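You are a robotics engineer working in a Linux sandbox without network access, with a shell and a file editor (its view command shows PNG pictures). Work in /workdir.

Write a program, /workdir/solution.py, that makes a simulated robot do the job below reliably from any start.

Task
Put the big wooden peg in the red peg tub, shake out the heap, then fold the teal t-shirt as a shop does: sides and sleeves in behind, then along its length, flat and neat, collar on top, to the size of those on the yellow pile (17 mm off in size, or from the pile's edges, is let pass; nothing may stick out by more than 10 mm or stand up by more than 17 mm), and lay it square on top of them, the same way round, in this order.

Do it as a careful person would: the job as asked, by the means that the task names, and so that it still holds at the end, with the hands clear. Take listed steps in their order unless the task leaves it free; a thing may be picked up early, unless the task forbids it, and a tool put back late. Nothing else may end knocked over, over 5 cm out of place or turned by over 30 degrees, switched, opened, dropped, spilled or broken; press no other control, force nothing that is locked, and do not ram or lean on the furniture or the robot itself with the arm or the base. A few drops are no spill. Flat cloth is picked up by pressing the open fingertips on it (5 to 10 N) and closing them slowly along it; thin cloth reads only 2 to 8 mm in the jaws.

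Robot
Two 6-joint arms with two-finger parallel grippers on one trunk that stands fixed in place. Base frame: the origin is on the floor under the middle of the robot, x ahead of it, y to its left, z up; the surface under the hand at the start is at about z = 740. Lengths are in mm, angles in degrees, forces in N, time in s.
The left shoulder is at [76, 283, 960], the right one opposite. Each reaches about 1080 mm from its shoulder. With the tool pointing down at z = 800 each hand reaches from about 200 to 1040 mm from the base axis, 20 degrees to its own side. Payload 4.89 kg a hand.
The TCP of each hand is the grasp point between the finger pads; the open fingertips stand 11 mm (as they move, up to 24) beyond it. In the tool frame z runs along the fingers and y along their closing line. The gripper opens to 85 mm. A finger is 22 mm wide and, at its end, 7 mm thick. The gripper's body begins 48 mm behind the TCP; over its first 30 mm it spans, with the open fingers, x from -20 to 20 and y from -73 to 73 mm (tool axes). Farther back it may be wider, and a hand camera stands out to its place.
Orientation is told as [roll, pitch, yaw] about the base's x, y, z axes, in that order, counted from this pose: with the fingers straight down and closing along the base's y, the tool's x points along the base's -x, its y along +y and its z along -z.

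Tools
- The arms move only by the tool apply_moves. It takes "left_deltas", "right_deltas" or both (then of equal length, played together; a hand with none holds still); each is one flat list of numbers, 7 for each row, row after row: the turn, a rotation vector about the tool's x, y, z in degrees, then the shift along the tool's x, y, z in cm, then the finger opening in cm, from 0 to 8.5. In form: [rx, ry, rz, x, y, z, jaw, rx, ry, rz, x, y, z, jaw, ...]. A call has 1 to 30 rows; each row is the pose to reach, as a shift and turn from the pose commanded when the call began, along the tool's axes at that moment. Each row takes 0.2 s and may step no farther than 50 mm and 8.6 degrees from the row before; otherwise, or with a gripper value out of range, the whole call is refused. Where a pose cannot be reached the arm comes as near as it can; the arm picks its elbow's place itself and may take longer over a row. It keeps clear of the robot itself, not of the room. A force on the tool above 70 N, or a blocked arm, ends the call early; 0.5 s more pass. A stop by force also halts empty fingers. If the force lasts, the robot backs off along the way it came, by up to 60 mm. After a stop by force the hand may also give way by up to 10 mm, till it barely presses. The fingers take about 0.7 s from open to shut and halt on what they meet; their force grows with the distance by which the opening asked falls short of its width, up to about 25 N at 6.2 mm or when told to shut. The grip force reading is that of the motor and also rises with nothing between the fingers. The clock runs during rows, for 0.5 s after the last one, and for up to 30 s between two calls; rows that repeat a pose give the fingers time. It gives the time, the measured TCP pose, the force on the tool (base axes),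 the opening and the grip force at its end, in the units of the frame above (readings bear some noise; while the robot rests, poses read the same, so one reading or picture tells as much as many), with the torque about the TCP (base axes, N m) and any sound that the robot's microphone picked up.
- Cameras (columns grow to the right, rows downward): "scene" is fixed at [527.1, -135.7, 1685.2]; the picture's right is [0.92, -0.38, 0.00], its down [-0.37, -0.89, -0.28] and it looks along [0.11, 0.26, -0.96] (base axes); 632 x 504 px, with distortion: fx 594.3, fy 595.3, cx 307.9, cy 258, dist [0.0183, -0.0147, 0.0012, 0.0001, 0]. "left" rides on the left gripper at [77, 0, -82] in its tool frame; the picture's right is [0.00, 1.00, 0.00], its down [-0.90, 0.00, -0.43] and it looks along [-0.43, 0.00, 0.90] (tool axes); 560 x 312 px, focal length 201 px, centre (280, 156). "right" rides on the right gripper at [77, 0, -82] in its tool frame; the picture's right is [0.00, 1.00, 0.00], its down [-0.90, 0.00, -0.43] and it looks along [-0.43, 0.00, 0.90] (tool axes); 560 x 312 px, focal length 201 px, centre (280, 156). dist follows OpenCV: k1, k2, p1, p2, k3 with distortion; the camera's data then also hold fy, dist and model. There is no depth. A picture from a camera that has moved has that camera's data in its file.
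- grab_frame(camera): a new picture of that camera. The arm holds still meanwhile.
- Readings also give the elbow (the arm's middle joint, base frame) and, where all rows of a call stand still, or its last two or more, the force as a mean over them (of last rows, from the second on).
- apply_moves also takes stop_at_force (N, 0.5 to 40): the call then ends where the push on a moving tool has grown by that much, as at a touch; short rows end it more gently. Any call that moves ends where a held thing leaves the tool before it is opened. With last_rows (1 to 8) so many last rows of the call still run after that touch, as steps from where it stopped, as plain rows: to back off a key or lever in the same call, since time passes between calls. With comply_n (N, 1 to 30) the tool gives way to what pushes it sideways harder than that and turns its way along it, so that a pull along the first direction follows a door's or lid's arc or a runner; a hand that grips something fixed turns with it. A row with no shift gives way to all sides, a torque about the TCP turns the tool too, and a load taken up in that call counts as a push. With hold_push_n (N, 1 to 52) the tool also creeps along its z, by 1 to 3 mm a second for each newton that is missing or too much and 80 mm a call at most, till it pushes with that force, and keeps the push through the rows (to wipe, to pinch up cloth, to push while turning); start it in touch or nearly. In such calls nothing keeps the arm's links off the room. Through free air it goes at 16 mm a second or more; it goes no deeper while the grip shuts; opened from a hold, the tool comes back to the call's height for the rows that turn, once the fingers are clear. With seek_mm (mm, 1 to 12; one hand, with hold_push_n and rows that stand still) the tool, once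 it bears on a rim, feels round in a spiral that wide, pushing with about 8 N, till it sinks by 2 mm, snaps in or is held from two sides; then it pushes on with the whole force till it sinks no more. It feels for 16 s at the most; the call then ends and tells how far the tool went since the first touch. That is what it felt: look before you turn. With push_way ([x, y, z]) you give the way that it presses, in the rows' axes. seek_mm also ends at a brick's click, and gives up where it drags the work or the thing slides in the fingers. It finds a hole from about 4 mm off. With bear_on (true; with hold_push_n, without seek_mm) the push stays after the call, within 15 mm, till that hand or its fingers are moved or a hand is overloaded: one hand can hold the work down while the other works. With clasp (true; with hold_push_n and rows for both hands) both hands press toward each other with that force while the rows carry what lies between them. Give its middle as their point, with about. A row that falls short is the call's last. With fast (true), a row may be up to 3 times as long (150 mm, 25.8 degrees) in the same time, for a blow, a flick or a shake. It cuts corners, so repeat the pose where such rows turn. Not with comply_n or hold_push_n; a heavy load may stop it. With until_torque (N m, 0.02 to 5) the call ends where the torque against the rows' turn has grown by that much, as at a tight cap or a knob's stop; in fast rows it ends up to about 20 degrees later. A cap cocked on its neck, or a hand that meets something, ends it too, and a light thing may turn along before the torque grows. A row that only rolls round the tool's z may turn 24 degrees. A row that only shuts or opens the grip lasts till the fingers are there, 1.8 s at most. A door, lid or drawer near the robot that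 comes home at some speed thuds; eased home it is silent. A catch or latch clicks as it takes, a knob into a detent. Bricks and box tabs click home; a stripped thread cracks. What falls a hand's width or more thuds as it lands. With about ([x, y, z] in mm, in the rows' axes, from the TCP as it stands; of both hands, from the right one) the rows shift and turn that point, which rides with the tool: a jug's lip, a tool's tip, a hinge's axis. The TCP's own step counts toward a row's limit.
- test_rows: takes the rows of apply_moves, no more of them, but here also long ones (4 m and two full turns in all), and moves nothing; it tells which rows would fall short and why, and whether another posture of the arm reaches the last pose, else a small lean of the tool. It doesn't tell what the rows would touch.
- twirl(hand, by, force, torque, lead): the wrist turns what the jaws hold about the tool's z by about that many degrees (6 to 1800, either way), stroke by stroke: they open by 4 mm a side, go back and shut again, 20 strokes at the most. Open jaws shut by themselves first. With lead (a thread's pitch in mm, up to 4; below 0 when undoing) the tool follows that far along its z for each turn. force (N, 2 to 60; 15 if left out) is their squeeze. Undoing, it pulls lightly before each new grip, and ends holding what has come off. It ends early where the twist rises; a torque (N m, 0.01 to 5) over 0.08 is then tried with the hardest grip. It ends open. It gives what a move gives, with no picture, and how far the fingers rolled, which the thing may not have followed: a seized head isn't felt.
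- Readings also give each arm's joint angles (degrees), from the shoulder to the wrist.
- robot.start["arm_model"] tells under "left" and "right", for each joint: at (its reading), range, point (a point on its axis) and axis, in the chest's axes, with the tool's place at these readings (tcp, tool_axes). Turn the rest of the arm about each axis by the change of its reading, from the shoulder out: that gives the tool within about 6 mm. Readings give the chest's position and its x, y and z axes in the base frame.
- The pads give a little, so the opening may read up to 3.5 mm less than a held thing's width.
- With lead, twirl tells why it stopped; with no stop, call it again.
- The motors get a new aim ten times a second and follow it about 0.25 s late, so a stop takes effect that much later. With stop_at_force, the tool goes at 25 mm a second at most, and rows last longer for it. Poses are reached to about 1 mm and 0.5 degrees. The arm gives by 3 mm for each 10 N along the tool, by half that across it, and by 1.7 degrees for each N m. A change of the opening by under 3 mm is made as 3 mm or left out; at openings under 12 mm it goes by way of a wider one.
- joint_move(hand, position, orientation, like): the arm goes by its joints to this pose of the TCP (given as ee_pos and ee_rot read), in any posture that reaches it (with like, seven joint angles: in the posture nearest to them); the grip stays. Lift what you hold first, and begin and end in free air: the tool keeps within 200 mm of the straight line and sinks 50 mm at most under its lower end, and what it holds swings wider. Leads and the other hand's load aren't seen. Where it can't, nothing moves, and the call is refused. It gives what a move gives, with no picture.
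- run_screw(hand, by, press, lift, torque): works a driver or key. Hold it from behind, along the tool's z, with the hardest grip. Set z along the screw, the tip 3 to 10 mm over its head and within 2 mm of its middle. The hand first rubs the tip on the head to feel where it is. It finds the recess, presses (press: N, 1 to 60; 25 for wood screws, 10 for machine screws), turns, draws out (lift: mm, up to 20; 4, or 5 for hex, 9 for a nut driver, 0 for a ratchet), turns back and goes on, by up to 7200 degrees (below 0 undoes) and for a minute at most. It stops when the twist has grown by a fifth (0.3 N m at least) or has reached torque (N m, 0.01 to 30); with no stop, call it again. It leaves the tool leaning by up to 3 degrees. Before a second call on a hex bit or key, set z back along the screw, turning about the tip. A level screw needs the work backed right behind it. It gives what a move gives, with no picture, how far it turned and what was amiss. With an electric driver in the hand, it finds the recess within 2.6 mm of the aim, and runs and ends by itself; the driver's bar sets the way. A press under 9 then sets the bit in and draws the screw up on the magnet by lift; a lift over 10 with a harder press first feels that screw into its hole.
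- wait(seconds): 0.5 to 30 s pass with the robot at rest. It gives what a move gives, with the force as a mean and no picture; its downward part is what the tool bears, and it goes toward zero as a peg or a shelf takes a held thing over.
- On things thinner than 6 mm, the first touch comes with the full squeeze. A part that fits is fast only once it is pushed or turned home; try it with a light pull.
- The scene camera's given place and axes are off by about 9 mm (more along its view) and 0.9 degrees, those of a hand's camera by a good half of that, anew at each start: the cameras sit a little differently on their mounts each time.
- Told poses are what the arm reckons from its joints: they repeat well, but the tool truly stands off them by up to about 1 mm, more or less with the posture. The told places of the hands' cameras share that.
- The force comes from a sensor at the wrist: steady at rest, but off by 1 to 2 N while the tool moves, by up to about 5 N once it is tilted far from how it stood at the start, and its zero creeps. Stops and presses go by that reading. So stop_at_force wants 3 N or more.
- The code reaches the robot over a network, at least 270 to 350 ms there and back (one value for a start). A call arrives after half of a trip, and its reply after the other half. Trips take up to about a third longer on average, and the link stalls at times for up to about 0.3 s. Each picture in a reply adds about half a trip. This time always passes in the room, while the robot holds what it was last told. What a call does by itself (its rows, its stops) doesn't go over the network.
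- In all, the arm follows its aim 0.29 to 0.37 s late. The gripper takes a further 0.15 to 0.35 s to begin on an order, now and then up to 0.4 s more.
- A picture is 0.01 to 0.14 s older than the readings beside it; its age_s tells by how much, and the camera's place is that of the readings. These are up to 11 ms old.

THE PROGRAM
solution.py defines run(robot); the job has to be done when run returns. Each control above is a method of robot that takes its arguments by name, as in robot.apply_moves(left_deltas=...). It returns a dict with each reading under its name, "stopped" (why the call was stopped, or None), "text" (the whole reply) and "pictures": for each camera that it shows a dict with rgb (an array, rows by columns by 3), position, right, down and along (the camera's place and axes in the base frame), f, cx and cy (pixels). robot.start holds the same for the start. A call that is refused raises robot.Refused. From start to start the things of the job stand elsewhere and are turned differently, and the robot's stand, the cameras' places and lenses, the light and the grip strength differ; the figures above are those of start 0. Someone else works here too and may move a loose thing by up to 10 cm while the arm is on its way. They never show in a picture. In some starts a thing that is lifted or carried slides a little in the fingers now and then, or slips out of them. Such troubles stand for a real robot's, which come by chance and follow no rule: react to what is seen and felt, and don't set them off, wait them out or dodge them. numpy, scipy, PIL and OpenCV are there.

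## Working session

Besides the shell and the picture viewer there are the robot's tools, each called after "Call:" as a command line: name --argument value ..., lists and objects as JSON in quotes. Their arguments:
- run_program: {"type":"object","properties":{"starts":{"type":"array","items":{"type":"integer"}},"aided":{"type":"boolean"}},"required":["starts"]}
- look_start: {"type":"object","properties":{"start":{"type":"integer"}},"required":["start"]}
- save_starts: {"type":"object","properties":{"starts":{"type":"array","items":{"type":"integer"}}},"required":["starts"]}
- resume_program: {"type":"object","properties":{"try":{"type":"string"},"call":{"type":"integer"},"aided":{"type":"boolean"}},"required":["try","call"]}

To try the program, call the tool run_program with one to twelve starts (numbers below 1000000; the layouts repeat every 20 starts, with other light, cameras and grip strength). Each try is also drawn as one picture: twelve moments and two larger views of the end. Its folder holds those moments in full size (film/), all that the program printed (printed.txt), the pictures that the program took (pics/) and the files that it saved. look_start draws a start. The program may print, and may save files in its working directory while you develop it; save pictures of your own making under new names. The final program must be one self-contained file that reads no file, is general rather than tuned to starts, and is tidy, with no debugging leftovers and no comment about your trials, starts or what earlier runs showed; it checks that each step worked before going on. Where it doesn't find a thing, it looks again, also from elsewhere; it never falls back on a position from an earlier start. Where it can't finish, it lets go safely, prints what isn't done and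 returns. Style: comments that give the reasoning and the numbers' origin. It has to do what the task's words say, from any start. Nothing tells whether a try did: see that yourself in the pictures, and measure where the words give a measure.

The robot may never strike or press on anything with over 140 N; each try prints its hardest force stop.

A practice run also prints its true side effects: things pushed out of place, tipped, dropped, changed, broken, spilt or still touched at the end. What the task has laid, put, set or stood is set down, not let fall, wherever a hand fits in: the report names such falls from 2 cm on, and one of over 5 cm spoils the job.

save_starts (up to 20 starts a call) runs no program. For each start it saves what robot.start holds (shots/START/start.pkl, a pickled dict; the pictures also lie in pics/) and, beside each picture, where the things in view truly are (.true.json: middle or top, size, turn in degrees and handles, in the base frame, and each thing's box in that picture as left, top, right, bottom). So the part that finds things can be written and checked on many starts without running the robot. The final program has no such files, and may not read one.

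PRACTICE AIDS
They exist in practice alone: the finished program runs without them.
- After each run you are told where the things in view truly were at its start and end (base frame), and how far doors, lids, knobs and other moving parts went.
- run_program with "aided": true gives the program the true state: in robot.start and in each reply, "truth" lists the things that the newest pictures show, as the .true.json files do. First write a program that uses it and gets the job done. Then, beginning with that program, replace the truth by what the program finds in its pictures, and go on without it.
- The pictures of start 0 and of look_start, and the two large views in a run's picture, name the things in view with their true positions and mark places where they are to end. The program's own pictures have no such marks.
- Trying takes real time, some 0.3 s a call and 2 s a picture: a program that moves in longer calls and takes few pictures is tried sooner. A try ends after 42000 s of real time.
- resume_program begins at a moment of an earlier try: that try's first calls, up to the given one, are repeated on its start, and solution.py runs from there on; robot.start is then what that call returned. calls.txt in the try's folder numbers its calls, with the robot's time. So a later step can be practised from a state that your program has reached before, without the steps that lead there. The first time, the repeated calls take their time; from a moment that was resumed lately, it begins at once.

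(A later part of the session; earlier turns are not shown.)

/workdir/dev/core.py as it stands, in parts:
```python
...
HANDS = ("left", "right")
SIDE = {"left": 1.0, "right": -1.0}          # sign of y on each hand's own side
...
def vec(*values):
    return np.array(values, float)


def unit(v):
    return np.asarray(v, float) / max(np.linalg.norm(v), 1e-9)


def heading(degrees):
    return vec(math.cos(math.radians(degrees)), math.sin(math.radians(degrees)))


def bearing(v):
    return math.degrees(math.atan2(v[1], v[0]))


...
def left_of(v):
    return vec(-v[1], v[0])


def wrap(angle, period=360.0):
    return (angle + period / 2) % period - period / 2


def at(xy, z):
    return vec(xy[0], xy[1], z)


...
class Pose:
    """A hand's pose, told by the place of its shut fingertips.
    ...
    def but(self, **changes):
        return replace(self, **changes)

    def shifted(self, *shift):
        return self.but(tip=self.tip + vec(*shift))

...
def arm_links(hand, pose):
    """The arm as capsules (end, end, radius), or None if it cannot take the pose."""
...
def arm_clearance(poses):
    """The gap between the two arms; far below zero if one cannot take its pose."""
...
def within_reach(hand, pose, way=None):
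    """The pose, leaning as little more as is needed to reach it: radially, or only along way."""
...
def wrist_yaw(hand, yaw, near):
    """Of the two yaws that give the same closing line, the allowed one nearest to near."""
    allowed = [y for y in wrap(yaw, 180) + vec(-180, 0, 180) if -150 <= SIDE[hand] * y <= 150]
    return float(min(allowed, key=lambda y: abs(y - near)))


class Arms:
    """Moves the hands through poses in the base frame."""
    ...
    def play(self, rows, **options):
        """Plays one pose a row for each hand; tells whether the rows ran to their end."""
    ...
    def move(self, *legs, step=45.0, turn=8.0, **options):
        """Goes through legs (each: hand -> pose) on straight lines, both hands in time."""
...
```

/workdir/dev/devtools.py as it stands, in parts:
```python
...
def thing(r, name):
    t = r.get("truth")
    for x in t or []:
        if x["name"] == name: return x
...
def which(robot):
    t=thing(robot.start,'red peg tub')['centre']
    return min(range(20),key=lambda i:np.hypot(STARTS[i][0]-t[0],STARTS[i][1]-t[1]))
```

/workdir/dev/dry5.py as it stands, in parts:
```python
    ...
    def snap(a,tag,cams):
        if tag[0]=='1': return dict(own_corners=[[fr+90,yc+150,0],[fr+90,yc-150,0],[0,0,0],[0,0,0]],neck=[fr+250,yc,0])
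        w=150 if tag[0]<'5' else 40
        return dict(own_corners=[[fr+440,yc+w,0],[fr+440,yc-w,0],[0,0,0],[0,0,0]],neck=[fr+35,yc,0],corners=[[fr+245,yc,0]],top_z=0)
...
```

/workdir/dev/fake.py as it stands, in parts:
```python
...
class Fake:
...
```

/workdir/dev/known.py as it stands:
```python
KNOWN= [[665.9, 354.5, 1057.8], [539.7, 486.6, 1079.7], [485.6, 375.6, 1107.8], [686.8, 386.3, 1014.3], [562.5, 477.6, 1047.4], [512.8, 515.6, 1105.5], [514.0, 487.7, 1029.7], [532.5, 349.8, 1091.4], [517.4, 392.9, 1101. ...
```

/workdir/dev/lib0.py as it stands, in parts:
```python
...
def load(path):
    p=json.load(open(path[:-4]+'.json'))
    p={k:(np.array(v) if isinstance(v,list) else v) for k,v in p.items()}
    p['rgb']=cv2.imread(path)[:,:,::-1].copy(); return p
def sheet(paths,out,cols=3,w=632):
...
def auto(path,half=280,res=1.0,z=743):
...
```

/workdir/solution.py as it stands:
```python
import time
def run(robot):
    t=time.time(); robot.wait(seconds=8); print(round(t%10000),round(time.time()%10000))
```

Call:
resume_program --try "005_start19" --call 1 --aided true

```text
start 19: the program ran to its end; ended at 13 s after 1 calls; force stops 0; side effects: none; picture: runs/007_start19/film.png
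truly, at the start (base frame, mm): big wooden peg middle [619.0, 162.0, 748.0], turned -83.0 degrees; tub top [762.0, 360.0, 744.0], turned -118.0 degrees; teal t-shirt middle [759.0, -48.0, 772.0], its own corners (two of the hem, then the upper outer ends) [[755.0, 31.0, 741.0], [763.0, -41.0, 741.0], [661.0, -98.0, 741.0], [836.0, 7.0, 741.0]], the middle of its top edge [737.0, -132.0, 745.0], 20% lying open; red peg tub middle [762.0, 360.0, 760.0], turned -118.0 degrees; folded yellow t-shirt middle [755.0, -327.0, 781.0], turned -58.0 degrees; folded yellow t-shirt middle [753.0, -335.0, 760.0], turned -61.0 degrees
truly, at the end (base frame, mm): big wooden peg middle [619.0, 162.0, 748.0], turned -83.0 degrees; tub top [762.0, 360.0, 744.0], turned -118.0 degrees; teal t-shirt middle [759.0, -48.0, 772.0], its own corners (two of the hem, then the upper outer ends) [[755.0, 31.0, 741.0], [763.0, -41.0, 741.0], [661.0, -98.0, 741.0], [836.0, 7.0, 741.0]], the middle of its top edge [737.0, -132.0, 745.0], 20% lying open; red peg tub middle [762.0, 360.0, 760.0], turned -118.0 degrees; folded yellow t-shirt middle [755.0, -327.0, 781.0], turned -58.0 degrees; folded yellow t-shirt middle [753.0, -335.0, 760.0], turned -61.0 degrees; airing board middle [756.0, -332.0, 745.0], turned -59.0 degrees
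729 747
```

```bash
cd /workdir; grep -A4 "^5side " runs/005_start6/log.txt | tail -4 | cut -c1-330; grep -h "not arrived" runs/005_*/log.txt | cut -c1-400; ls runs/005_start6/film; python3 - <<'E'
import sys; sys.path.insert(0,'dev')
from lib0 import *
ims=[]
for s in (2,6):
  for t in ('5sides_left','6packet_left'):
    ims.append(auto(f'runs/005_start{s}/{t}.png',230 if '5' in t else 150,(230 if '5' in t else 150)/215,755))
sheet(ims,'v/b.png',4,430)
sheet([f'runs/005_start{s}/2pinch_{h}.png' for s in (2,19,18) for h in ('left','right')],'v/c.png',3,573)
cv2.imwrite('v/b.png',np.vstack([cv2.imread('v/b.png')[:,:1719],cv2.imread('v/c.png')]))
E
```

```text
clr 70.7738130767907
pinched t 163.2 w3233 | l [725.0, 159.0, 744.0] y-92 l[-1.0, -14.0] F[0.4, 0.5, 9.0] gap 6.4 g10.4 | r [718.0, 29.0, 745.0] y88 l[1.0, 14.0] F[1.4, 0.8, 7.9] gap 3.9 g9.5 clr 101
folded t 167.6 w3389 | l [412.0, 174.0, 765.0] y-92 l[20.0, -3.0] F[-0.5, -0.2, 0.8] gap 4.8 g40.3 | r [407.0, 42.0, 764.0] y88 l[41.0, 12.0] F[1.0, 1.2, -0.4] gap 3.7 g8.7 clr -1000
6packet {'own_corners': [[391.0, 165.0, 776.0], [370.0, 58.0, 756.0], [414.0, 43.0, 749.0], [451.0, 118.0, 750.0]], 'neck': [347.0, 113.0, 742.0], 'top_z': 796.0, 'lies_open': 0.28, 'corners': [[555.0, 197.0, 749.0], [378.0, 215.0, 753.0], [348.0, 27.0, 744.0], [539.0, 3.0, 759.0]]}
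00_0s.png
01_16s.png
02_35s.png
03_58s.png
04_71s.png
05_90s.png
06_103s.png
07_126s.png
08_141s.png
09_168s.png
10_190s.png
11_215s.png
```

View /workdir/v/b.png

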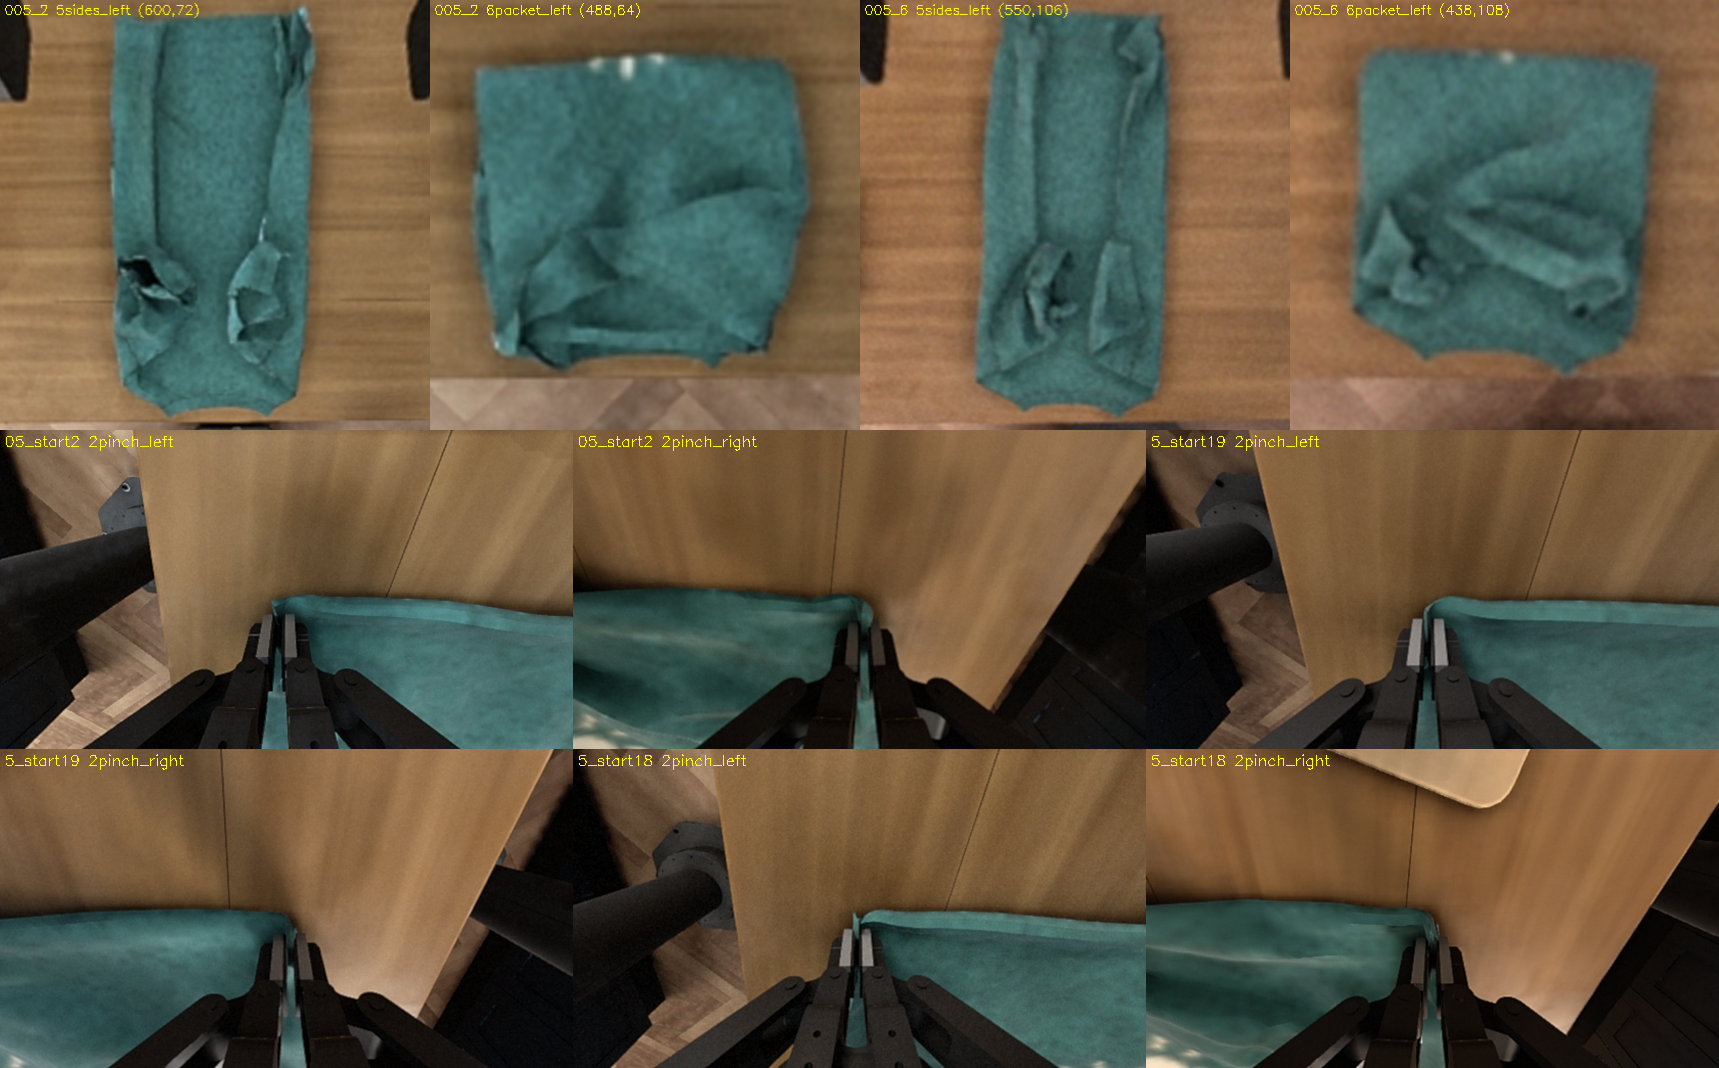

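```bash
cd /workdir && cat dev/fake.py dev/dry5.py && cat > dev/e6.py <<'E'
TZ=740.0
def pair(x,yc,w,z,j=0,yl=-90):
    return {h:within_reach(h,Pose(vec(x,yc+SIDE[h]*w,z),SIDE[h]*yl,jaw=j),vec(1,0)) for h in HANDS}
def grip_options(h,hold,n,j,near,z=TZ+2,turns=(0,)):
    out=[]
    for turn in turns:
        m=heading(bearing(n)+turn); yaw=wrist_yaw(h,bearing(m)-90,near)
        for l in range(-48,49,4):
            p=Pose(at(hold+m*j/2,z+11*math.sin(math.radians(abs(l)))),yaw,left_of(m)*l,j)
            if arm_links(h,p) and arm_links(h,p.shifted(0,0,40)): out.append((abs(l)+2*abs(turn),p,m))
    return sorted(out,key=lambda o:o[0])
def grips(holds,near,turns=(0,)):
    opts={h:grip_options(h,*holds[h],near[h],turns=turns) for h in holds}
    if len(holds)==1:
        (h,o),=opts.items(); return {h:o[0][1:]}
    best=None
    for c,l,r in sorted(((l[0]**2+r[0]**2,l,r) for l in opts['left'] for r in opts['right']),key=lambda t:t[0])[:300]:
        k=arm_clearance({'left':l[1],'right':r[1]})
        if best is None or k>best[0]: best=(k,l,r)
        if k>45: break
    return {'left':best[1][1:],'right':best[2][1:]}
def pinch(a,G,hz=70,slide=True):
    P={h:g[0] for h,g in G.items()}
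    a.move({h:within_reach(h,g.shifted(0,0,hz)) for h,g in P.items()},P)
    rows={}
    for h in G:
        p=a.pose[h]; s=-G[h][1]*slide
        js=[p.jaw,p.jaw]+list(np.arange(p.jaw-8,11,-8))
        rows[h]=[p.but(tip=p.tip+at(s*(p.jaw-j)/2,0),jaw=j) for j in js]
        rows[h].append(p.but(tip=p.tip+at(s*(p.jaw-4)/2,0),jaw=0)); rows[h].append(rows[h][-1])
    a.play(rows,hold_push_n=7); say(a,'pinched')
def top(a,xc,yc,tag,z=1130):
    up={h:within_reach(h,a.pose[h].but(tip=at(a.pose[h].tip,max(a.pose[h].tip[2],860)))) for h in HANDS}
    a.move(up,{'left':within_reach('left',Pose(vec(xc-60,yc,z),0,vec(-10,0))),'right':Pose(vec(max(xc-100,450),yc-300,950),0,jaw=30)})
    return snap(a,tag,('left',))
def side(a,p,tag):
    P=within_reach('left',Pose(vec(p[0],p[1]+40,830),-90,vec(0,-35)))
    a.move({'left':P.shifted(0,0,90)},{'left':P}); snap(a,tag,('left',))
def arc(a,targets,peak,lean,zend,dyaw=0,step=18):
    N=max(8,int(max(np.linalg.norm(T-a.pose[h].tip[:2]) for h,T in targets.items())*1.3/step)); legs=[]
    for k in range(1,N+1):
        t=k/N; s=(1-math.cos(math.pi*t))/2; leg={}
        for h,T in targets.items():
            p=a.pose[h]; d=np.linalg.norm(T-p.tip[:2])/2
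            leg[h]=within_reach(h,p.but(tip=at(p.tip[:2]+(T-p.tip[:2])*s,p.tip[2]+(zend-p.tip[2])*s+peak*d*math.sin(math.pi*t)),lean=p.lean*(1-t)+lean[h]*t,yaw=p.yaw+dyaw*t))
        legs.append(leg)
    a.move(*legs); say(a,'folded')
def release(a,hands,way,wipe=25,jaw=26,dz=3):
    a.move({h:a.pose[h].but(jaw=jaw) for h in hands})
    a.move({h:a.pose[h].but(tip=a.pose[h].tip+at(way*wipe,dz)) for h in hands},{h:within_reach(h,a.pose[h].but(tip=a.pose[h].tip+at(way*(wipe+12),70))) for h in hands},step=22)
def frame(t):
    H=sorted([vec(*p[:2]) for p in t['own_corners'][:2]],key=lambda p:-p[1])
    mid=(H[0]+H[1])/2; u=unit(mid-vec(*t['neck'][:2]))
    return H,mid,u,left_of(u)
def span(c,d,w,z,yaws,lean=None):
    return {h:within_reach(h,Pose(at(c+left_of(d)*SIDE[h]*w,z),yaws[h],np.zeros(2) if lean is None else lean[h],0)) for h in HANDS}
def run(robot):
    a = Arms(robot); n=which(robot); yc=YC[n]; fr=FRONT[n]
    # sleeve hold, cross-fold release, transfer
    V={2:(0,0,'fold'),6:(1,1,'collar'),10:(2,0,'collar'),13:(0,1,'fold'),14:(1,0,'fold2'),1:(2,1,'fold'),19:(0,0,'collar'),18:(1,1,'fold2'),
       8:(2,0,'fold2'),9:(0,1,'collar'),16:(1,0,'fold'),11:(2,1,'collar'),5:(0,0,'fold'),4:(0,0,'collar'),0:(0,0,'collar'),3:(0,0,'fold')}[n]
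    sv,rv,tv=V; log(V)
    c=vec(*thing(robot.start, 'teal t-shirt')['centre'][:2]); o0=n in (0,3,4,7,8,9,11,12,15,16,17)
    if o0: G={'left':Pose(at(c+[74,52],TZ+3),48,jaw=40),'right':Pose(at(c-[86,56],TZ+5),90,jaw=40)}
    else: G={'left':Pose(at(c+[86,56],TZ+5),-90,jaw=40),'right':Pose(at(c-[74,52],TZ+3),48,jaw=40)}
    a.move({h:g.shifted(0,SIDE[h]*120,210) for h,g in G.items()})
    pinch(a,{h:(g,vec(0,0)) for h,g in G.items()},hz=140)
    w=222
    if o0:
        d=vec(0,-1); c0=vec(fr+220,yc-150); Y={h:0 for h in HANDS}; way=vec(0,1)
    else:
        d=vec(1,0); c0=vec(fr+30,yc); Y={h:-SIDE[h]*90 for h in HANDS}; way=d
    a.move({h:a.pose[h].shifted(0,0,130) for h in HANDS},span(c0,d,w,1125,Y)); say(a,'lifted')
    a.move(*[span(c0,d,w,z,Y) for z in (1235,1235,1115,1115,1235,1235,1115,1115)],step=140,turn=24,fast=True)
    a.move(span(c0-way*10,d,w,1050,Y),span(c0+way*300,d,w,760,Y)); say(a,'laid')
    a.move({h:a.pose[h].but(jaw=50) for h in HANDS})
    t=top(a,fr+220,yc,'1pass1')
    H=[vec(*p[:2]) for p in t['own_corners'][:2]]; mid=(H[0]+H[1])/2
    H.sort(key=lambda p:-p@left_of(way)); e=unit(H[0]-H[1]); u=left_of(e)
    if o0: a.move({'left':Pose(vec(fr+60,yc+150,930),0,jaw=30),'right':Pose(vec(fr+250,yc-250,930),0,jaw=30)})
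    near={h:bearing(-u)+180-SIDE[h]*90 for h in HANDS}
    near={h:wrap(bearing(way)-SIDE[h]*90,360.1) for h in HANDS}
    G=grips({h:(P-e*SIDE[h]*15-u*18,u,30) for h,P in zip(HANDS,H)},near)
    pinch(a,G)
    w=np.linalg.norm(a.pose['left'].tip-a.pose['right'].tip)/2+9
    Y={h:a.pose[h].yaw-wrap(bearing(-u)) for h in HANDS}; Y={h:round(y/90)*90 for h,y in Y.items()}; log(Y,w)
    X=vec(1,0); S=lambda x,z:span(vec(x,yc),X,w,z,Y)
    xe=fr+12+435-14; b=bearing(-u); m=mid-u*90
    legs=[span(m,-u,w,930,{h:Y[h]+b for h in HANDS})]
    if o0: legs+=[span(m+(vec(fr+60,yc)-m)*k,heading(b*(1-k)),w,1120+60*k,{h:Y[h]+b*(1-k) for h in HANDS}) for k in (0.01,.25,.5,.75)]
    a.move(*legs,S(fr+20,1215)); say(a,'hang')
    a.move(*[S(fr+20,z) for z in (1290,1290,1200,1200,1290,1290,1200,1200)],step=140,turn=24,fast=True)
    a.move(S(fr-50,1200),S(fr-50,880),S(fr+50,800),S(xe-60,775),S(xe,750)); say(a,'laid')
    a.move({h:a.pose[h].but(jaw=30) for h in HANDS})
    a.move({h:within_reach(h,a.pose[h].shifted(35,0,0)) for h in HANDS},step=18)
    t=top(a,fr+230,yc,'3flat')
    H,mid,u,v=frame(t); T=vec(*t['neck'][:2])-u*9; W=184
    S=dict(zip((1,-1),sorted([vec(*p[:2]) for p in t['own_corners'][2:]],key=lambda p:-p[1])))
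    def park(h):
        if abs(a.pose[h].tip[1]-yc)<280: a.move({h:Pose(vec(fr+100,yc+SIDE[h]*310,950),0,jaw=30)})
    for h in ('right','left'):
        s=SIDE[h]; nv=v*s; park(OTHER[h]); tip=S[s]
        if (tip-T)@nv<205: tip=T+u*108+nv*228; log('sleeve folded')
        nn=unit(0.75*nv+0.66*u) if sv==1 else nv
        hold=[tip-nv*20+u*6,tip+u*27-nv*24-nn*15,tip+u*24-nv*42][sv]
        pinch(a,grips({h:(hold,nn,(32,30,40)[sv])},{h:0}))
        dd=(hold-T)@nv-W/2
        arc(a,{h:hold-nv*(2*dd-8)},0.7,{h:nv*30},TZ+(16 if h=='right' else 20),dyaw=(s*83 if sv==1 else 0))
        release(a,[h],-nv)
    t=top(a,fr+230,yc,'4half')
    H=frame(t)[0]; T=vec(*t['neck'][:2])-u*9
    for h,P in zip(HANDS,H):
        s=SIDE[h]; nv=v*s
        if (P-T)@nv<105: log('flipped'); continue
        park(OTHER[h]); hold=P-nv*20-u*16
        pinch(a,grips({h:(hold,nv,34)},{h:0}))
        arc(a,{h:hold+nv*(66-(hold-T)@nv)},0.8,{h:nv*30},TZ+14)
        release(a,[h],-nv,wipe=20)
    t=top(a,fr+230,yc,'5sides')
    H=frame(t)[0]; sh=(((H[0]+H[1])/2)-T)@u
    a.move({h:Pose(vec(fr+280,yc+SIDE[h]*150,880),-SIDE[h]*90,jaw=30) for h in HANDS})
    G=grips({h:(T+u*(sh-24)+v*SIDE[h]*68,u,36) for h in HANDS},{h:-SIDE[h]*90 for h in HANDS},turns=(0,10,-10,20,-20,30,-30))
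    pinch(a,G)
    end=(52 if tv=='collar' else 57)+435-sh
    arc(a,{h:T+u*end+v*SIDE[h]*72 for h in HANDS},0.7,{h:u*(25,0)[rv]-v*SIDE[h]*10 for h in HANDS},TZ+(30,36)[rv],step=30)
    release(a,HANDS,-u,wipe=(30,15)[rv],jaw=30)
    t=top(a,fr+130,yc,'6packet',1020)
    pile=[PILE[n]]; pc=vec(*pile[0][:2]); pu=heading(pile[0][2]); pv=left_of(pu); PZ=791
    T=vec(*t['neck'][:2])-u*9
    cs=[vec(*p[:2])-T for p in t['corners']]; Lp=np.mean(sorted(p@u for p in cs)[2:]); vs=sorted(p@v for p in cs); v0=np.mean(vs); Wp=np.mean(vs[2:])-np.mean(vs[:2]); log('packet',Lp,Wp,v0)
    near={h:-SIDE[h]*90 for h in HANDS}; dy=bearing(pu)-bearing(u)
    a.move({h:Pose(vec(fr+130,yc+SIDE[h]*150,880),-SIDE[h]*90,jaw=40) for h in HANDS})
    if tv=='collar': G=grips({h:(T+u*56+v*(v0+SIDE[h]*(Wp/2-22)),-u,50) for h in HANDS},near); grip=56
    else:
        g=(24,36)[tv=='fold2']
        G=grips({h:(T+u*(Lp-g)+v*(v0+SIDE[h]*(Wp/2-20)),u,g+16) for h in HANDS},near)
    pinch(a,G); snap(a,'7grip',('right',))
    w=np.linalg.norm(a.pose['left'].tip-a.pose['right'].tip)/2+3; m=(a.pose['left'].tip+a.pose['right'].tip)[:2]/2
    Y={h:a.pose[h].yaw for h in HANDS}; L={h:a.pose[h].lean for h in HANDS}
    Y2={h:Y[h]+dy for h in HANDS}; L2=lambda l:{h:-pv*SIDE[h]*np.linalg.norm(L[h])+pu*l for h in HANDS}
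    P=lambda s,z,l=0:span(pc+pu*s,pu,w,PZ+z,Y2,L2(l))
    if tv=='collar':
        Lh=Lp-grip
        a.move(span(m+u*40,u,w,TZ+90,Y,L),span(m+u*120,u,w,TZ+Lh+10,Y,L),span(m+u*130,u,w,PZ+Lh+45,Y,L),P(-125,Lh+45),step=28); say(a,'over'); snap(a,'8hang',('scene',))
        a.move(P(-125,Lh-5),P(-40,Lh-70,-10),P(114-grip-20,35,-25),P(114-grip+2,20,-30),step=20); say(a,'on pile')
        release(a,HANDS,pu,wipe=40,jaw=36,dz=6)
    else:
        Lh=Lp-g
        a.move(span(m-u*40,u,w,TZ+90,Y,L),span(m-u*140,u,w,TZ+Lh+10,Y,L),span(m-u*150,u,w,PZ+Lh+40,Y,L),P(112,Lh+40),step=28); say(a,'over'); snap(a,'8hang',('scene',))
        a.move(P(112,Lh+5),P(20,Lh-85,10),P(-114+g+22,40,30),P(-114+g,18,35),step=20); say(a,'on pile')
        release(a,HANDS,-pu,wipe=25,jaw=36,dz=6)
    a.move({'left':Pose(at(pc+[-30,330],950),-90,vec(0,-20))},{'right':within_reach('right',Pose(at(pc-[40,0],1040),0,vec(-10,0))),'left':Pose(at(pc+[0,230],815),-90,vec(0,-45))})
    t=snap(a,'9end',('right','left')); z1=t['top_z']
    rows=[Pose(at(pc-pu*92+pv*k,PZ+z),wrist_yaw('right',bearing(pu)-90,90),jaw=0) for k in (60,0,-60) for z in (60,9,9,60)]
    a.move({'left':Pose(at(pc+[0,330],900),-90,vec(0,-45))},*[{'right':r} for r in rows])
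    a.move({'right':within_reach('right',Pose(at(pc-[40,0],1040),0,vec(-10,0))),'left':Pose(at(pc+[0,230],815),-90,vec(0,-45))})
    t=snap(a,'9pat',('right','left'))
    print(n,V,z1,t['top_z'])
E
python3 - <<'E'
import sys; sys.path.insert(0,'dev')
from lib0 import *
P=[]
for i in range(20):
    th=[t for cam in('scene','left','right') for t in json.load(open(f'shots/{i}/pics/000_{cam}.true.json'))['things'] if t['name']=='folded yellow t-shirt']
    p=max(th,key=lambda t:t['centre'][2]); P.append([p['centre'][0],p['centre'][1],p['yaw']+90])
open('dev/known.py','a').write('\nPILE='+str(P)+'\n')
E
```

```text
# dry run against an ideal robot: catches crashes, row limits, reach and arm clearance
import sys,pickle,json,os,copy; sys.path.insert(0,'/workdir/dev')
import numpy as np
from scipy.spatial.transform import Rotation as Rot
from lib0 import start,truth
class Fake:
    class Refused(Exception): pass
    def __init__(s,i,ns,tees):
        s.start=start(i); s.ns=ns; s.r=dict(s.start); s.tees=tees; s.t=0; s.minclr=999; s.bad=0
        s.start['truth']=list(truth(i).values())
    def apply_moves(s,**k):
        f=3 if k.get('fast') else 1; D=np.diag([-1.,1,-1]); seq={}
        for h in('left','right'):
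            p=np.array(s.r[h+'_ee_pos']);R=Rot.from_euler('xyz',s.r[h+'_ee_rot'],degrees=True).as_matrix()@D
            rows=np.array(k.get(h+'_deltas',[0]*6+[s.r[h+'_finger_gap']/10])).reshape(-1,7); assert len(rows)<=30
            prev=np.zeros(7); seq[h]=[]
            for r in rows:
                assert np.linalg.norm(r[3:6]-prev[3:6])<=5*f and np.degrees((Rot.from_rotvec(prev[:3],degrees=True).inv()*Rot.from_rotvec(r[:3],degrees=True)).magnitude())<=8.6*f and 0<=r[6]<=8.55,(h,r,prev)
                prev=r; seq[h].append((p+R@r[3:6]*10,R@Rot.from_rotvec(r[:3],degrees=True).as_matrix(),r[6]*10))
        n=max(map(len,seq.values())); s.t+=0.2*n+0.9
        for i in range(n):
            P={}
            for h in seq:
                p,R,j=seq[h][min(i,len(seq[h])-1)]
                s.r[h+'_ee_pos']=list(p); s.r[h+'_ee_rot']=list(Rot.from_matrix(R@D).as_euler('xyz',degrees=True)); s.r[h+'_finger_gap']=max(j,3.5)
                A=s.ns['Arms'].__new__(s.ns['Arms']); A.reply=s.r; P[h]=A.measured(h,s.ns['Pose'](np.zeros(3),jaw=j))
            st=s.ns['STRETCH']; s.ns['STRETCH']=816; c=s.ns['arm_clearance'](P); s.ns['STRETCH']=st
            if c<25 and c<s.minclr+20 and s.bad<6: s.bad+=1; print('  t%.0f clr %.0f'%(s.t,c),[(np.round(p.tip).tolist(),round(p.yaw),np.round(p.lean).tolist()) for p in P.values()])
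            s.minclr=min(s.minclr,c)
        s.r['t']=s.t; s.r['stopped']=None
        return dict(s.r)
    def wait(s,seconds): return dict(s.r)
    def grab_frame(s,camera):
        return dict(s.r,pictures={camera:s.start['pictures'][camera]},truth=[s.tees(s)])
import sys; sys.path.insert(0,'/workdir/dev')
from fake import *
src=open('solution.py').read()
for i in (2,6,10,13,14,1,19,5,18):
    ns={'__name__':'__main__'}; exec(src,ns); ns['log']=lambda *a:None
    fr,yc=ns['FRONT'][i],ns['YC'][i]
    def snap(a,tag,cams):
        if tag[0]=='1': return dict(own_corners=[[fr+90,yc+150,0],[fr+90,yc-150,0],[0,0,0],[0,0,0]],neck=[fr+250,yc,0])
        w=150 if tag[0]<'5' else 40
        return dict(own_corners=[[fr+440,yc+w,0],[fr+440,yc-w,0],[0,0,0],[0,0,0]],neck=[fr+35,yc,0],corners=[[fr+245,yc,0]],top_z=0)
    ns['snap']=snap
    f=Fake(i,ns,None)
    try: ns['run'](f)
    except ns['Failed'] as e: print(i,'FAILED',e)
    print('  time',round(f.t),'minclr',round(f.minclr))
```

```bash
cd /workdir && cat > dev/dry6.py <<'E'
import sys; sys.path.insert(0,'/workdir/dev')
from fake import *
src=open('solution.py').read()
for i in map(int,sys.argv[1:]):
    ns={'__name__':'__main__'}; exec(src,ns); ns['log']=lambda *a:None
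    fr,yc=ns['FRONT'][i],ns['YC'][i]; o0=i in (0,3,4,7,8,9,11,12,15,16,17)
    def snap(a,tag,cams):
        if tag[0]=='1':
            if o0: return dict(own_corners=[[fr+70,yc-100,0],[fr+365,yc-100,0],[0,0,0],[0,0,0]],neck=[fr+250,yc,0])
            return dict(own_corners=[[fr+90,yc+150,0],[fr+90,yc-150,0],[0,0,0],[0,0,0]],neck=[fr+250,yc,0])
        w=145 if tag[0]<'5' else 40
        return dict(own_corners=[[fr+445,yc+w,0],[fr+445,yc-w,0],[fr+120,yc+230,0],[fr+120,yc-230,0]],neck=[fr+22,yc,0],corners=[[fr+x,yc+y,0] for x in (15,238) for y in (-93,93)],top_z=0)
    ns['snap']=snap
    f=Fake(i,ns,None)
    try: ns['run'](f)
    except ns['Failed'] as e: print(i,'FAILED',e)
    print('  time',round(f.t),'minclr',round(f.minclr))
E
cat dev/core.py dev/devtools.py dev/known.py dev/e6.py > solution.py; time python3 dev/dry6.py 2 6 10 13 14 1 19 18 8 9 16 11
```

```text
  t60 clr 22 [([470.0, 400.0, 950.0], 0, [-0.0, -0.0]), ([496.0, 133.0, 759.0], 0, [0.0, -30.0])]
  t60 clr 15 [([470.0, 400.0, 950.0], 0, [-0.0, -0.0]), ([496.0, 136.0, 776.0], 0, [0.0, -30.0])]
  t60 clr 11 [([470.0, 400.0, 950.0], 0, [-0.0, -0.0]), ([496.0, 139.0, 793.0], 0, [0.0, -30.0])]
  t60 clr 10 [([470.0, 400.0, 950.0], 0, [-0.0, -0.0]), ([496.0, 142.0, 809.0], 0, [0.0, -30.0])]
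  t60 clr 13 [([470.0, 400.0, 950.0], 0, [-0.0, -0.0]), ([496.0, 145.0, 826.0], 0, [0.0, -30.0])]
  t75 clr 21 [([496.0, 47.0, 763.0], 0, [-0.0, 30.0]), ([470.0, -220.0, 950.0], 0, [0.0, 0.0])]
2 (0, 0, 'fold') 0 0
  time 163 minclr -5
  t138 clr 21 [([399.0, -286.0, 1005.0], -69, [-0.0, 0.0]), ([452.0, -424.0, 1005.0], 111, [0.0, 0.0])]
  t139 clr 12 [([392.0, -312.0, 1005.0], -68, [-0.0, 0.0]), ([448.0, -449.0, 1005.0], 112, [0.0, 0.0])]
  t143 clr 12 [([392.0, -312.0, 988.0], -68, [-0.0, 0.0]), ([448.0, -449.0, 988.0], 112, [0.0, 0.0])]
  t143 clr 12 [([392.0, -312.0, 972.0], -68, [-0.0, 0.0]), ([448.0, -449.0, 972.0], 112, [0.0, 0.0])]
  t143 clr 12 [([392.0, -312.0, 955.0], -68, [-0.0, 0.0]), ([448.0, -449.0, 955.0], 112, [0.0, 0.0])]
  t143 clr 16 [([406.0, -307.0, 944.0], -68, [-2.0, -1.0]), ([461.0, -444.0, 944.0], 112, [-2.0, -1.0])]
6 (1, 1, 'collar') 0 0
  time 165 minclr 12
10 (2, 0, 'collar') 0 0
  time 161 minclr 37
  t60 clr 22 [([470.0, 260.0, 950.0], 0, [0.0, -0.0]), ([496.0, -7.0, 759.0], 0, [0.0, -30.0])]
  t60 clr 15 [([470.0, 260.0, 950.0], 0, [0.0, -0.0]), ([496.0, -4.0, 776.0], 0, [0.0, -30.0])]
  t60 clr 11 [([470.0, 260.0, 950.0], 0, [0.0, -0.0]), ([496.0, -1.0, 792.0], 0, [0.0, -30.0])]
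  t60 clr 10 [([470.0, 260.0, 950.0], 0, [0.0, -0.0]), ([496.0, 2.0, 809.0], 0, [0.0, -30.0])]
  t60 clr 13 [([470.0, 260.0, 950.0], 0, [0.0, -0.0]), ([496.0, 5.0, 826.0], 0, [0.0, -30.0])]
  t75 clr 21 [([496.0, -93.0, 763.0], 0, [0.0, 30.0]), ([470.0, -360.0, 950.0], 0, [0.0, 0.0])]
13 (0, 1, 'fold') 0 0
  time 162 minclr 10
14 (1, 0, 'fold2') 0 0
  time 163 minclr 28
1 (2, 1, 'fold') 0 0
  time 162 minclr 37
  t61 clr 22 [([620.0, 370.0, 950.0], 0, [-0.0, 0.0]), ([646.0, 103.0, 759.0], 0, [0.0, -30.0])]
  t61 clr 15 [([620.0, 370.0, 950.0], 0, [-0.0, 0.0]), ([646.0, 106.0, 776.0], 0, [0.0, -30.0])]
  t61 clr 11 [([620.0, 370.0, 950.0], 0, [-0.0, 0.0]), ([646.0, 109.0, 793.0], 0, [0.0, -30.0])]
  t61 clr 10 [([620.0, 370.0, 950.0], 0, [-0.0, 0.0]), ([646.0, 112.0, 809.0], 0, [0.0, -30.0])]
  t61 clr 13 [([620.0, 370.0, 950.0], 0, [-0.0, 0.0]), ([646.0, 115.0, 826.0], 0, [0.0, -30.0])]
  t75 clr 21 [([646.0, 17.0, 763.0], 0, [-0.0, 30.0]), ([620.0, -250.0, 950.0], 0, [0.0, 0.0])]
19 (0, 0, 'collar') 0 0
  time 166 minclr 10
18 (1, 1, 'fold2') 0 0
  time 163 minclr 29
  t23 clr 14 [([812.0, 265.0, 827.0], 0, [0.0, -0.0]), ([368.0, 265.0, 827.0], 0, [0.0, -0.0])]
  t23 clr 1 [([812.0, 265.0, 860.0], 0, [0.0, -0.0]), ([368.0, 265.0, 860.0], 0, [0.0, -0.0])]
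8 (2, 0, 'fold2') 0 0
  time 165 minclr 1
  t23 clr 18 [([862.0, 260.0, 793.0], 0, [-0.0, 0.0]), ([418.0, 260.0, 793.0], 0, [0.0, -0.0])]
  t23 clr 4 [([862.0, 260.0, 827.0], 0, [-0.0, 0.0]), ([418.0, 260.0, 827.0], 0, [0.0, -0.0])]
  t23 clr -12 [([862.0, 260.0, 860.0], 0, [-0.0, 0.0]), ([418.0, 260.0, 860.0], 0, [0.0, -0.0])]
9 (0, 1, 'collar') 0 0
  time 165 minclr -12
  t18 clr 24 [([862.0, 135.0, 905.0], 0, [7.0, -4.0]), ([418.0, 135.0, 905.0], 0, [0.0, -0.0])]
  t18 clr 19 [([862.0, 166.0, 876.0], 0, [5.0, -3.0]), ([418.0, 166.0, 876.0], 0, [0.0, -0.0])]
  t18 clr 18 [([862.0, 197.0, 847.0], 0, [4.0, -2.0]), ([418.0, 197.0, 847.0], 0, [0.0, -0.0])]
  t18 clr 20 [([862.0, 228.0, 818.0], 0, [3.0, -1.0]), ([418.0, 228.0, 818.0], 0, [0.0, -0.0])]
  t23 clr 18 [([862.0, 290.0, 793.0], 0, [-0.0, 0.0]), ([418.0, 290.0, 793.0], 0, [0.0, -0.0])]
  t23 clr 4 [([862.0, 290.0, 827.0], 0, [-0.0, 0.0]), ([418.0, 290.0, 827.0], 0, [0.0, -0.0])]
16 (1, 0, 'fold') 0 0
  time 168 minclr -10
  t23 clr 24 [([762.0, 240.0, 793.0], 0, [-0.0, -0.0]), ([318.0, 240.0, 793.0], 0, [0.0, 0.0])]
  t23 clr 13 [([762.0, 240.0, 827.0], 0, [-0.0, -0.0]), ([318.0, 240.0, 827.0], 0, [0.0, 0.0])]
  t23 clr 4 [([762.0, 240.0, 860.0], 0, [-0.0, -0.0]), ([318.0, 240.0, 860.0], 0, [0.0, 0.0])]
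11 (2, 1, 'collar') 0 0
  time 164 minclr 4
real	0m13.754s
user	0m12.820s
sys	0m0.178s
```

```bash
cd /workdir && python3 - <<'E'
s=open('dev/e6.py').read()
s=s.replace('''    return {h:within_reach(h,Pose(at(c+left_of(d)*SIDE[h]*w,z),yaws[h],np.zeros(2) if lean is None else lean[h],0)) for h in HANDS}
''','''    return apart({h:Pose(at(c+left_of(d)*SIDE[h]*w,z),yaws[h],np.zeros(2) if lean is None else lean[h],0) for h in HANDS})
def apart(P):
    best=None
    for l,r in sorted(((l,r) for l in range(0,33,8) for r in range(0,33,8)),key=lambda t:t[0]**2+t[1]**2):
        Q={h:within_reach(h,P[h].but(lean=P[h].lean+vec(0,-SIDE[h]*e))) for h,e in zip(HANDS,(l,r))}
        k=arm_clearance(Q)
        if best is None or k>best[0]: best=(k,Q)
        if k>40: break
    return best[1]
''')
s=s.replace("yc+SIDE[h]*310,950),0,jaw=30)","yc+SIDE[h]*380,950),0,jaw=30)").replace("abs(a.pose[h].tip[1]-yc)<280","abs(a.pose[h].tip[1]-yc)<350")
s=s.replace("yc-300,950),0,jaw=30)})","yc-380,950),0,jaw=30)})")
s=s.replace("c0=vec(fr+220,yc-150)","c0=vec(fr+240,yc-170)")
open('dev/e6.py','w').write(s)
E
cat dev/core.py dev/devtools.py dev/known.py dev/e6.py > solution.py; time python3 dev/dry6.py 2 6 10 13 14 1 19 18 8 9 16 11 | cut -c1-150
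```

```text
2 (0, 0, 'fold') 0 0
  time 165 minclr 28
6 (1, 1, 'collar') 0 0
  time 166 minclr 44
10 (2, 0, 'collar') 0 0
  time 163 minclr 52
13 (0, 1, 'fold') 0 0
  time 163 minclr 38
14 (1, 0, 'fold2') 0 0
  time 164 minclr 56
1 (2, 1, 'fold') 0 0
  time 164 minclr 56
19 (0, 0, 'collar') 0 0
  time 168 minclr 45
18 (1, 1, 'fold2') 0 0
  time 164 minclr 53
  t23 clr 18 [([832.0, 245.0, 860.0], 0, [0.0, -0.0]), ([388.0, 245.0, 860.0], 0, [0.0, 8.0])]
8 (2, 0, 'fold2') 0 0
  time 166 minclr 18
  t23 clr 13 [([882.0, 240.0, 827.0], 0, [-0.0, -0.0]), ([438.0, 240.0, 827.0], 0, [0.0, 8.0])]
  t23 clr -1 [([882.0, 240.0, 860.0], 0, [-0.0, -0.0]), ([438.0, 240.0, 860.0], 0, [0.0, 8.0])]
9 (0, 1, 'collar') 0 0
  time 167 minclr -1
  t23 clr 17 [([882.0, 270.0, 827.0], 0, [0.0, -8.0]), ([438.0, 270.0, 827.0], 0, [0.0, 8.0])]
  t23 clr 3 [([882.0, 270.0, 860.0], 0, [0.0, -8.0]), ([438.0, 270.0, 860.0], 0, [0.0, 8.0])]
16 (1, 0, 'fold') 0 0
  time 169 minclr 3
  t23 clr 20 [([782.0, 220.0, 827.0], 0, [-0.0, 0.0]), ([338.0, 220.0, 827.0], 0, [0.0, 0.0])]
  t23 clr 10 [([782.0, 220.0, 860.0], 0, [-0.0, 0.0]), ([338.0, 220.0, 860.0], 0, [0.0, 0.0])]
11 (2, 1, 'collar') 0 0
  time 166 minclr 10
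real	0m13.844s
user	0m13.111s
sys	0m0.069s
```

```bash
cd /workdir && python3 - <<'E'
s=open('dev/e6.py').read()
s=s.replace("    a.move(up,{'left':within","    a.move(apart(up),{'left':within")
open('dev/e6.py','w').write(s)
E
cat dev/core.py dev/devtools.py dev/known.py dev/e6.py > solution.py; python3 dev/dry6.py 8 9 16 11 | cut -c1-150
```

```text
8 (2, 0, 'fold2') 0 0
  time 166 minclr 36
9 (0, 1, 'collar') 0 0
  time 167 minclr 36
16 (1, 0, 'fold') 0 0
  time 169 minclr 36
11 (2, 1, 'collar') 0 0
  time 166 minclr 36
```

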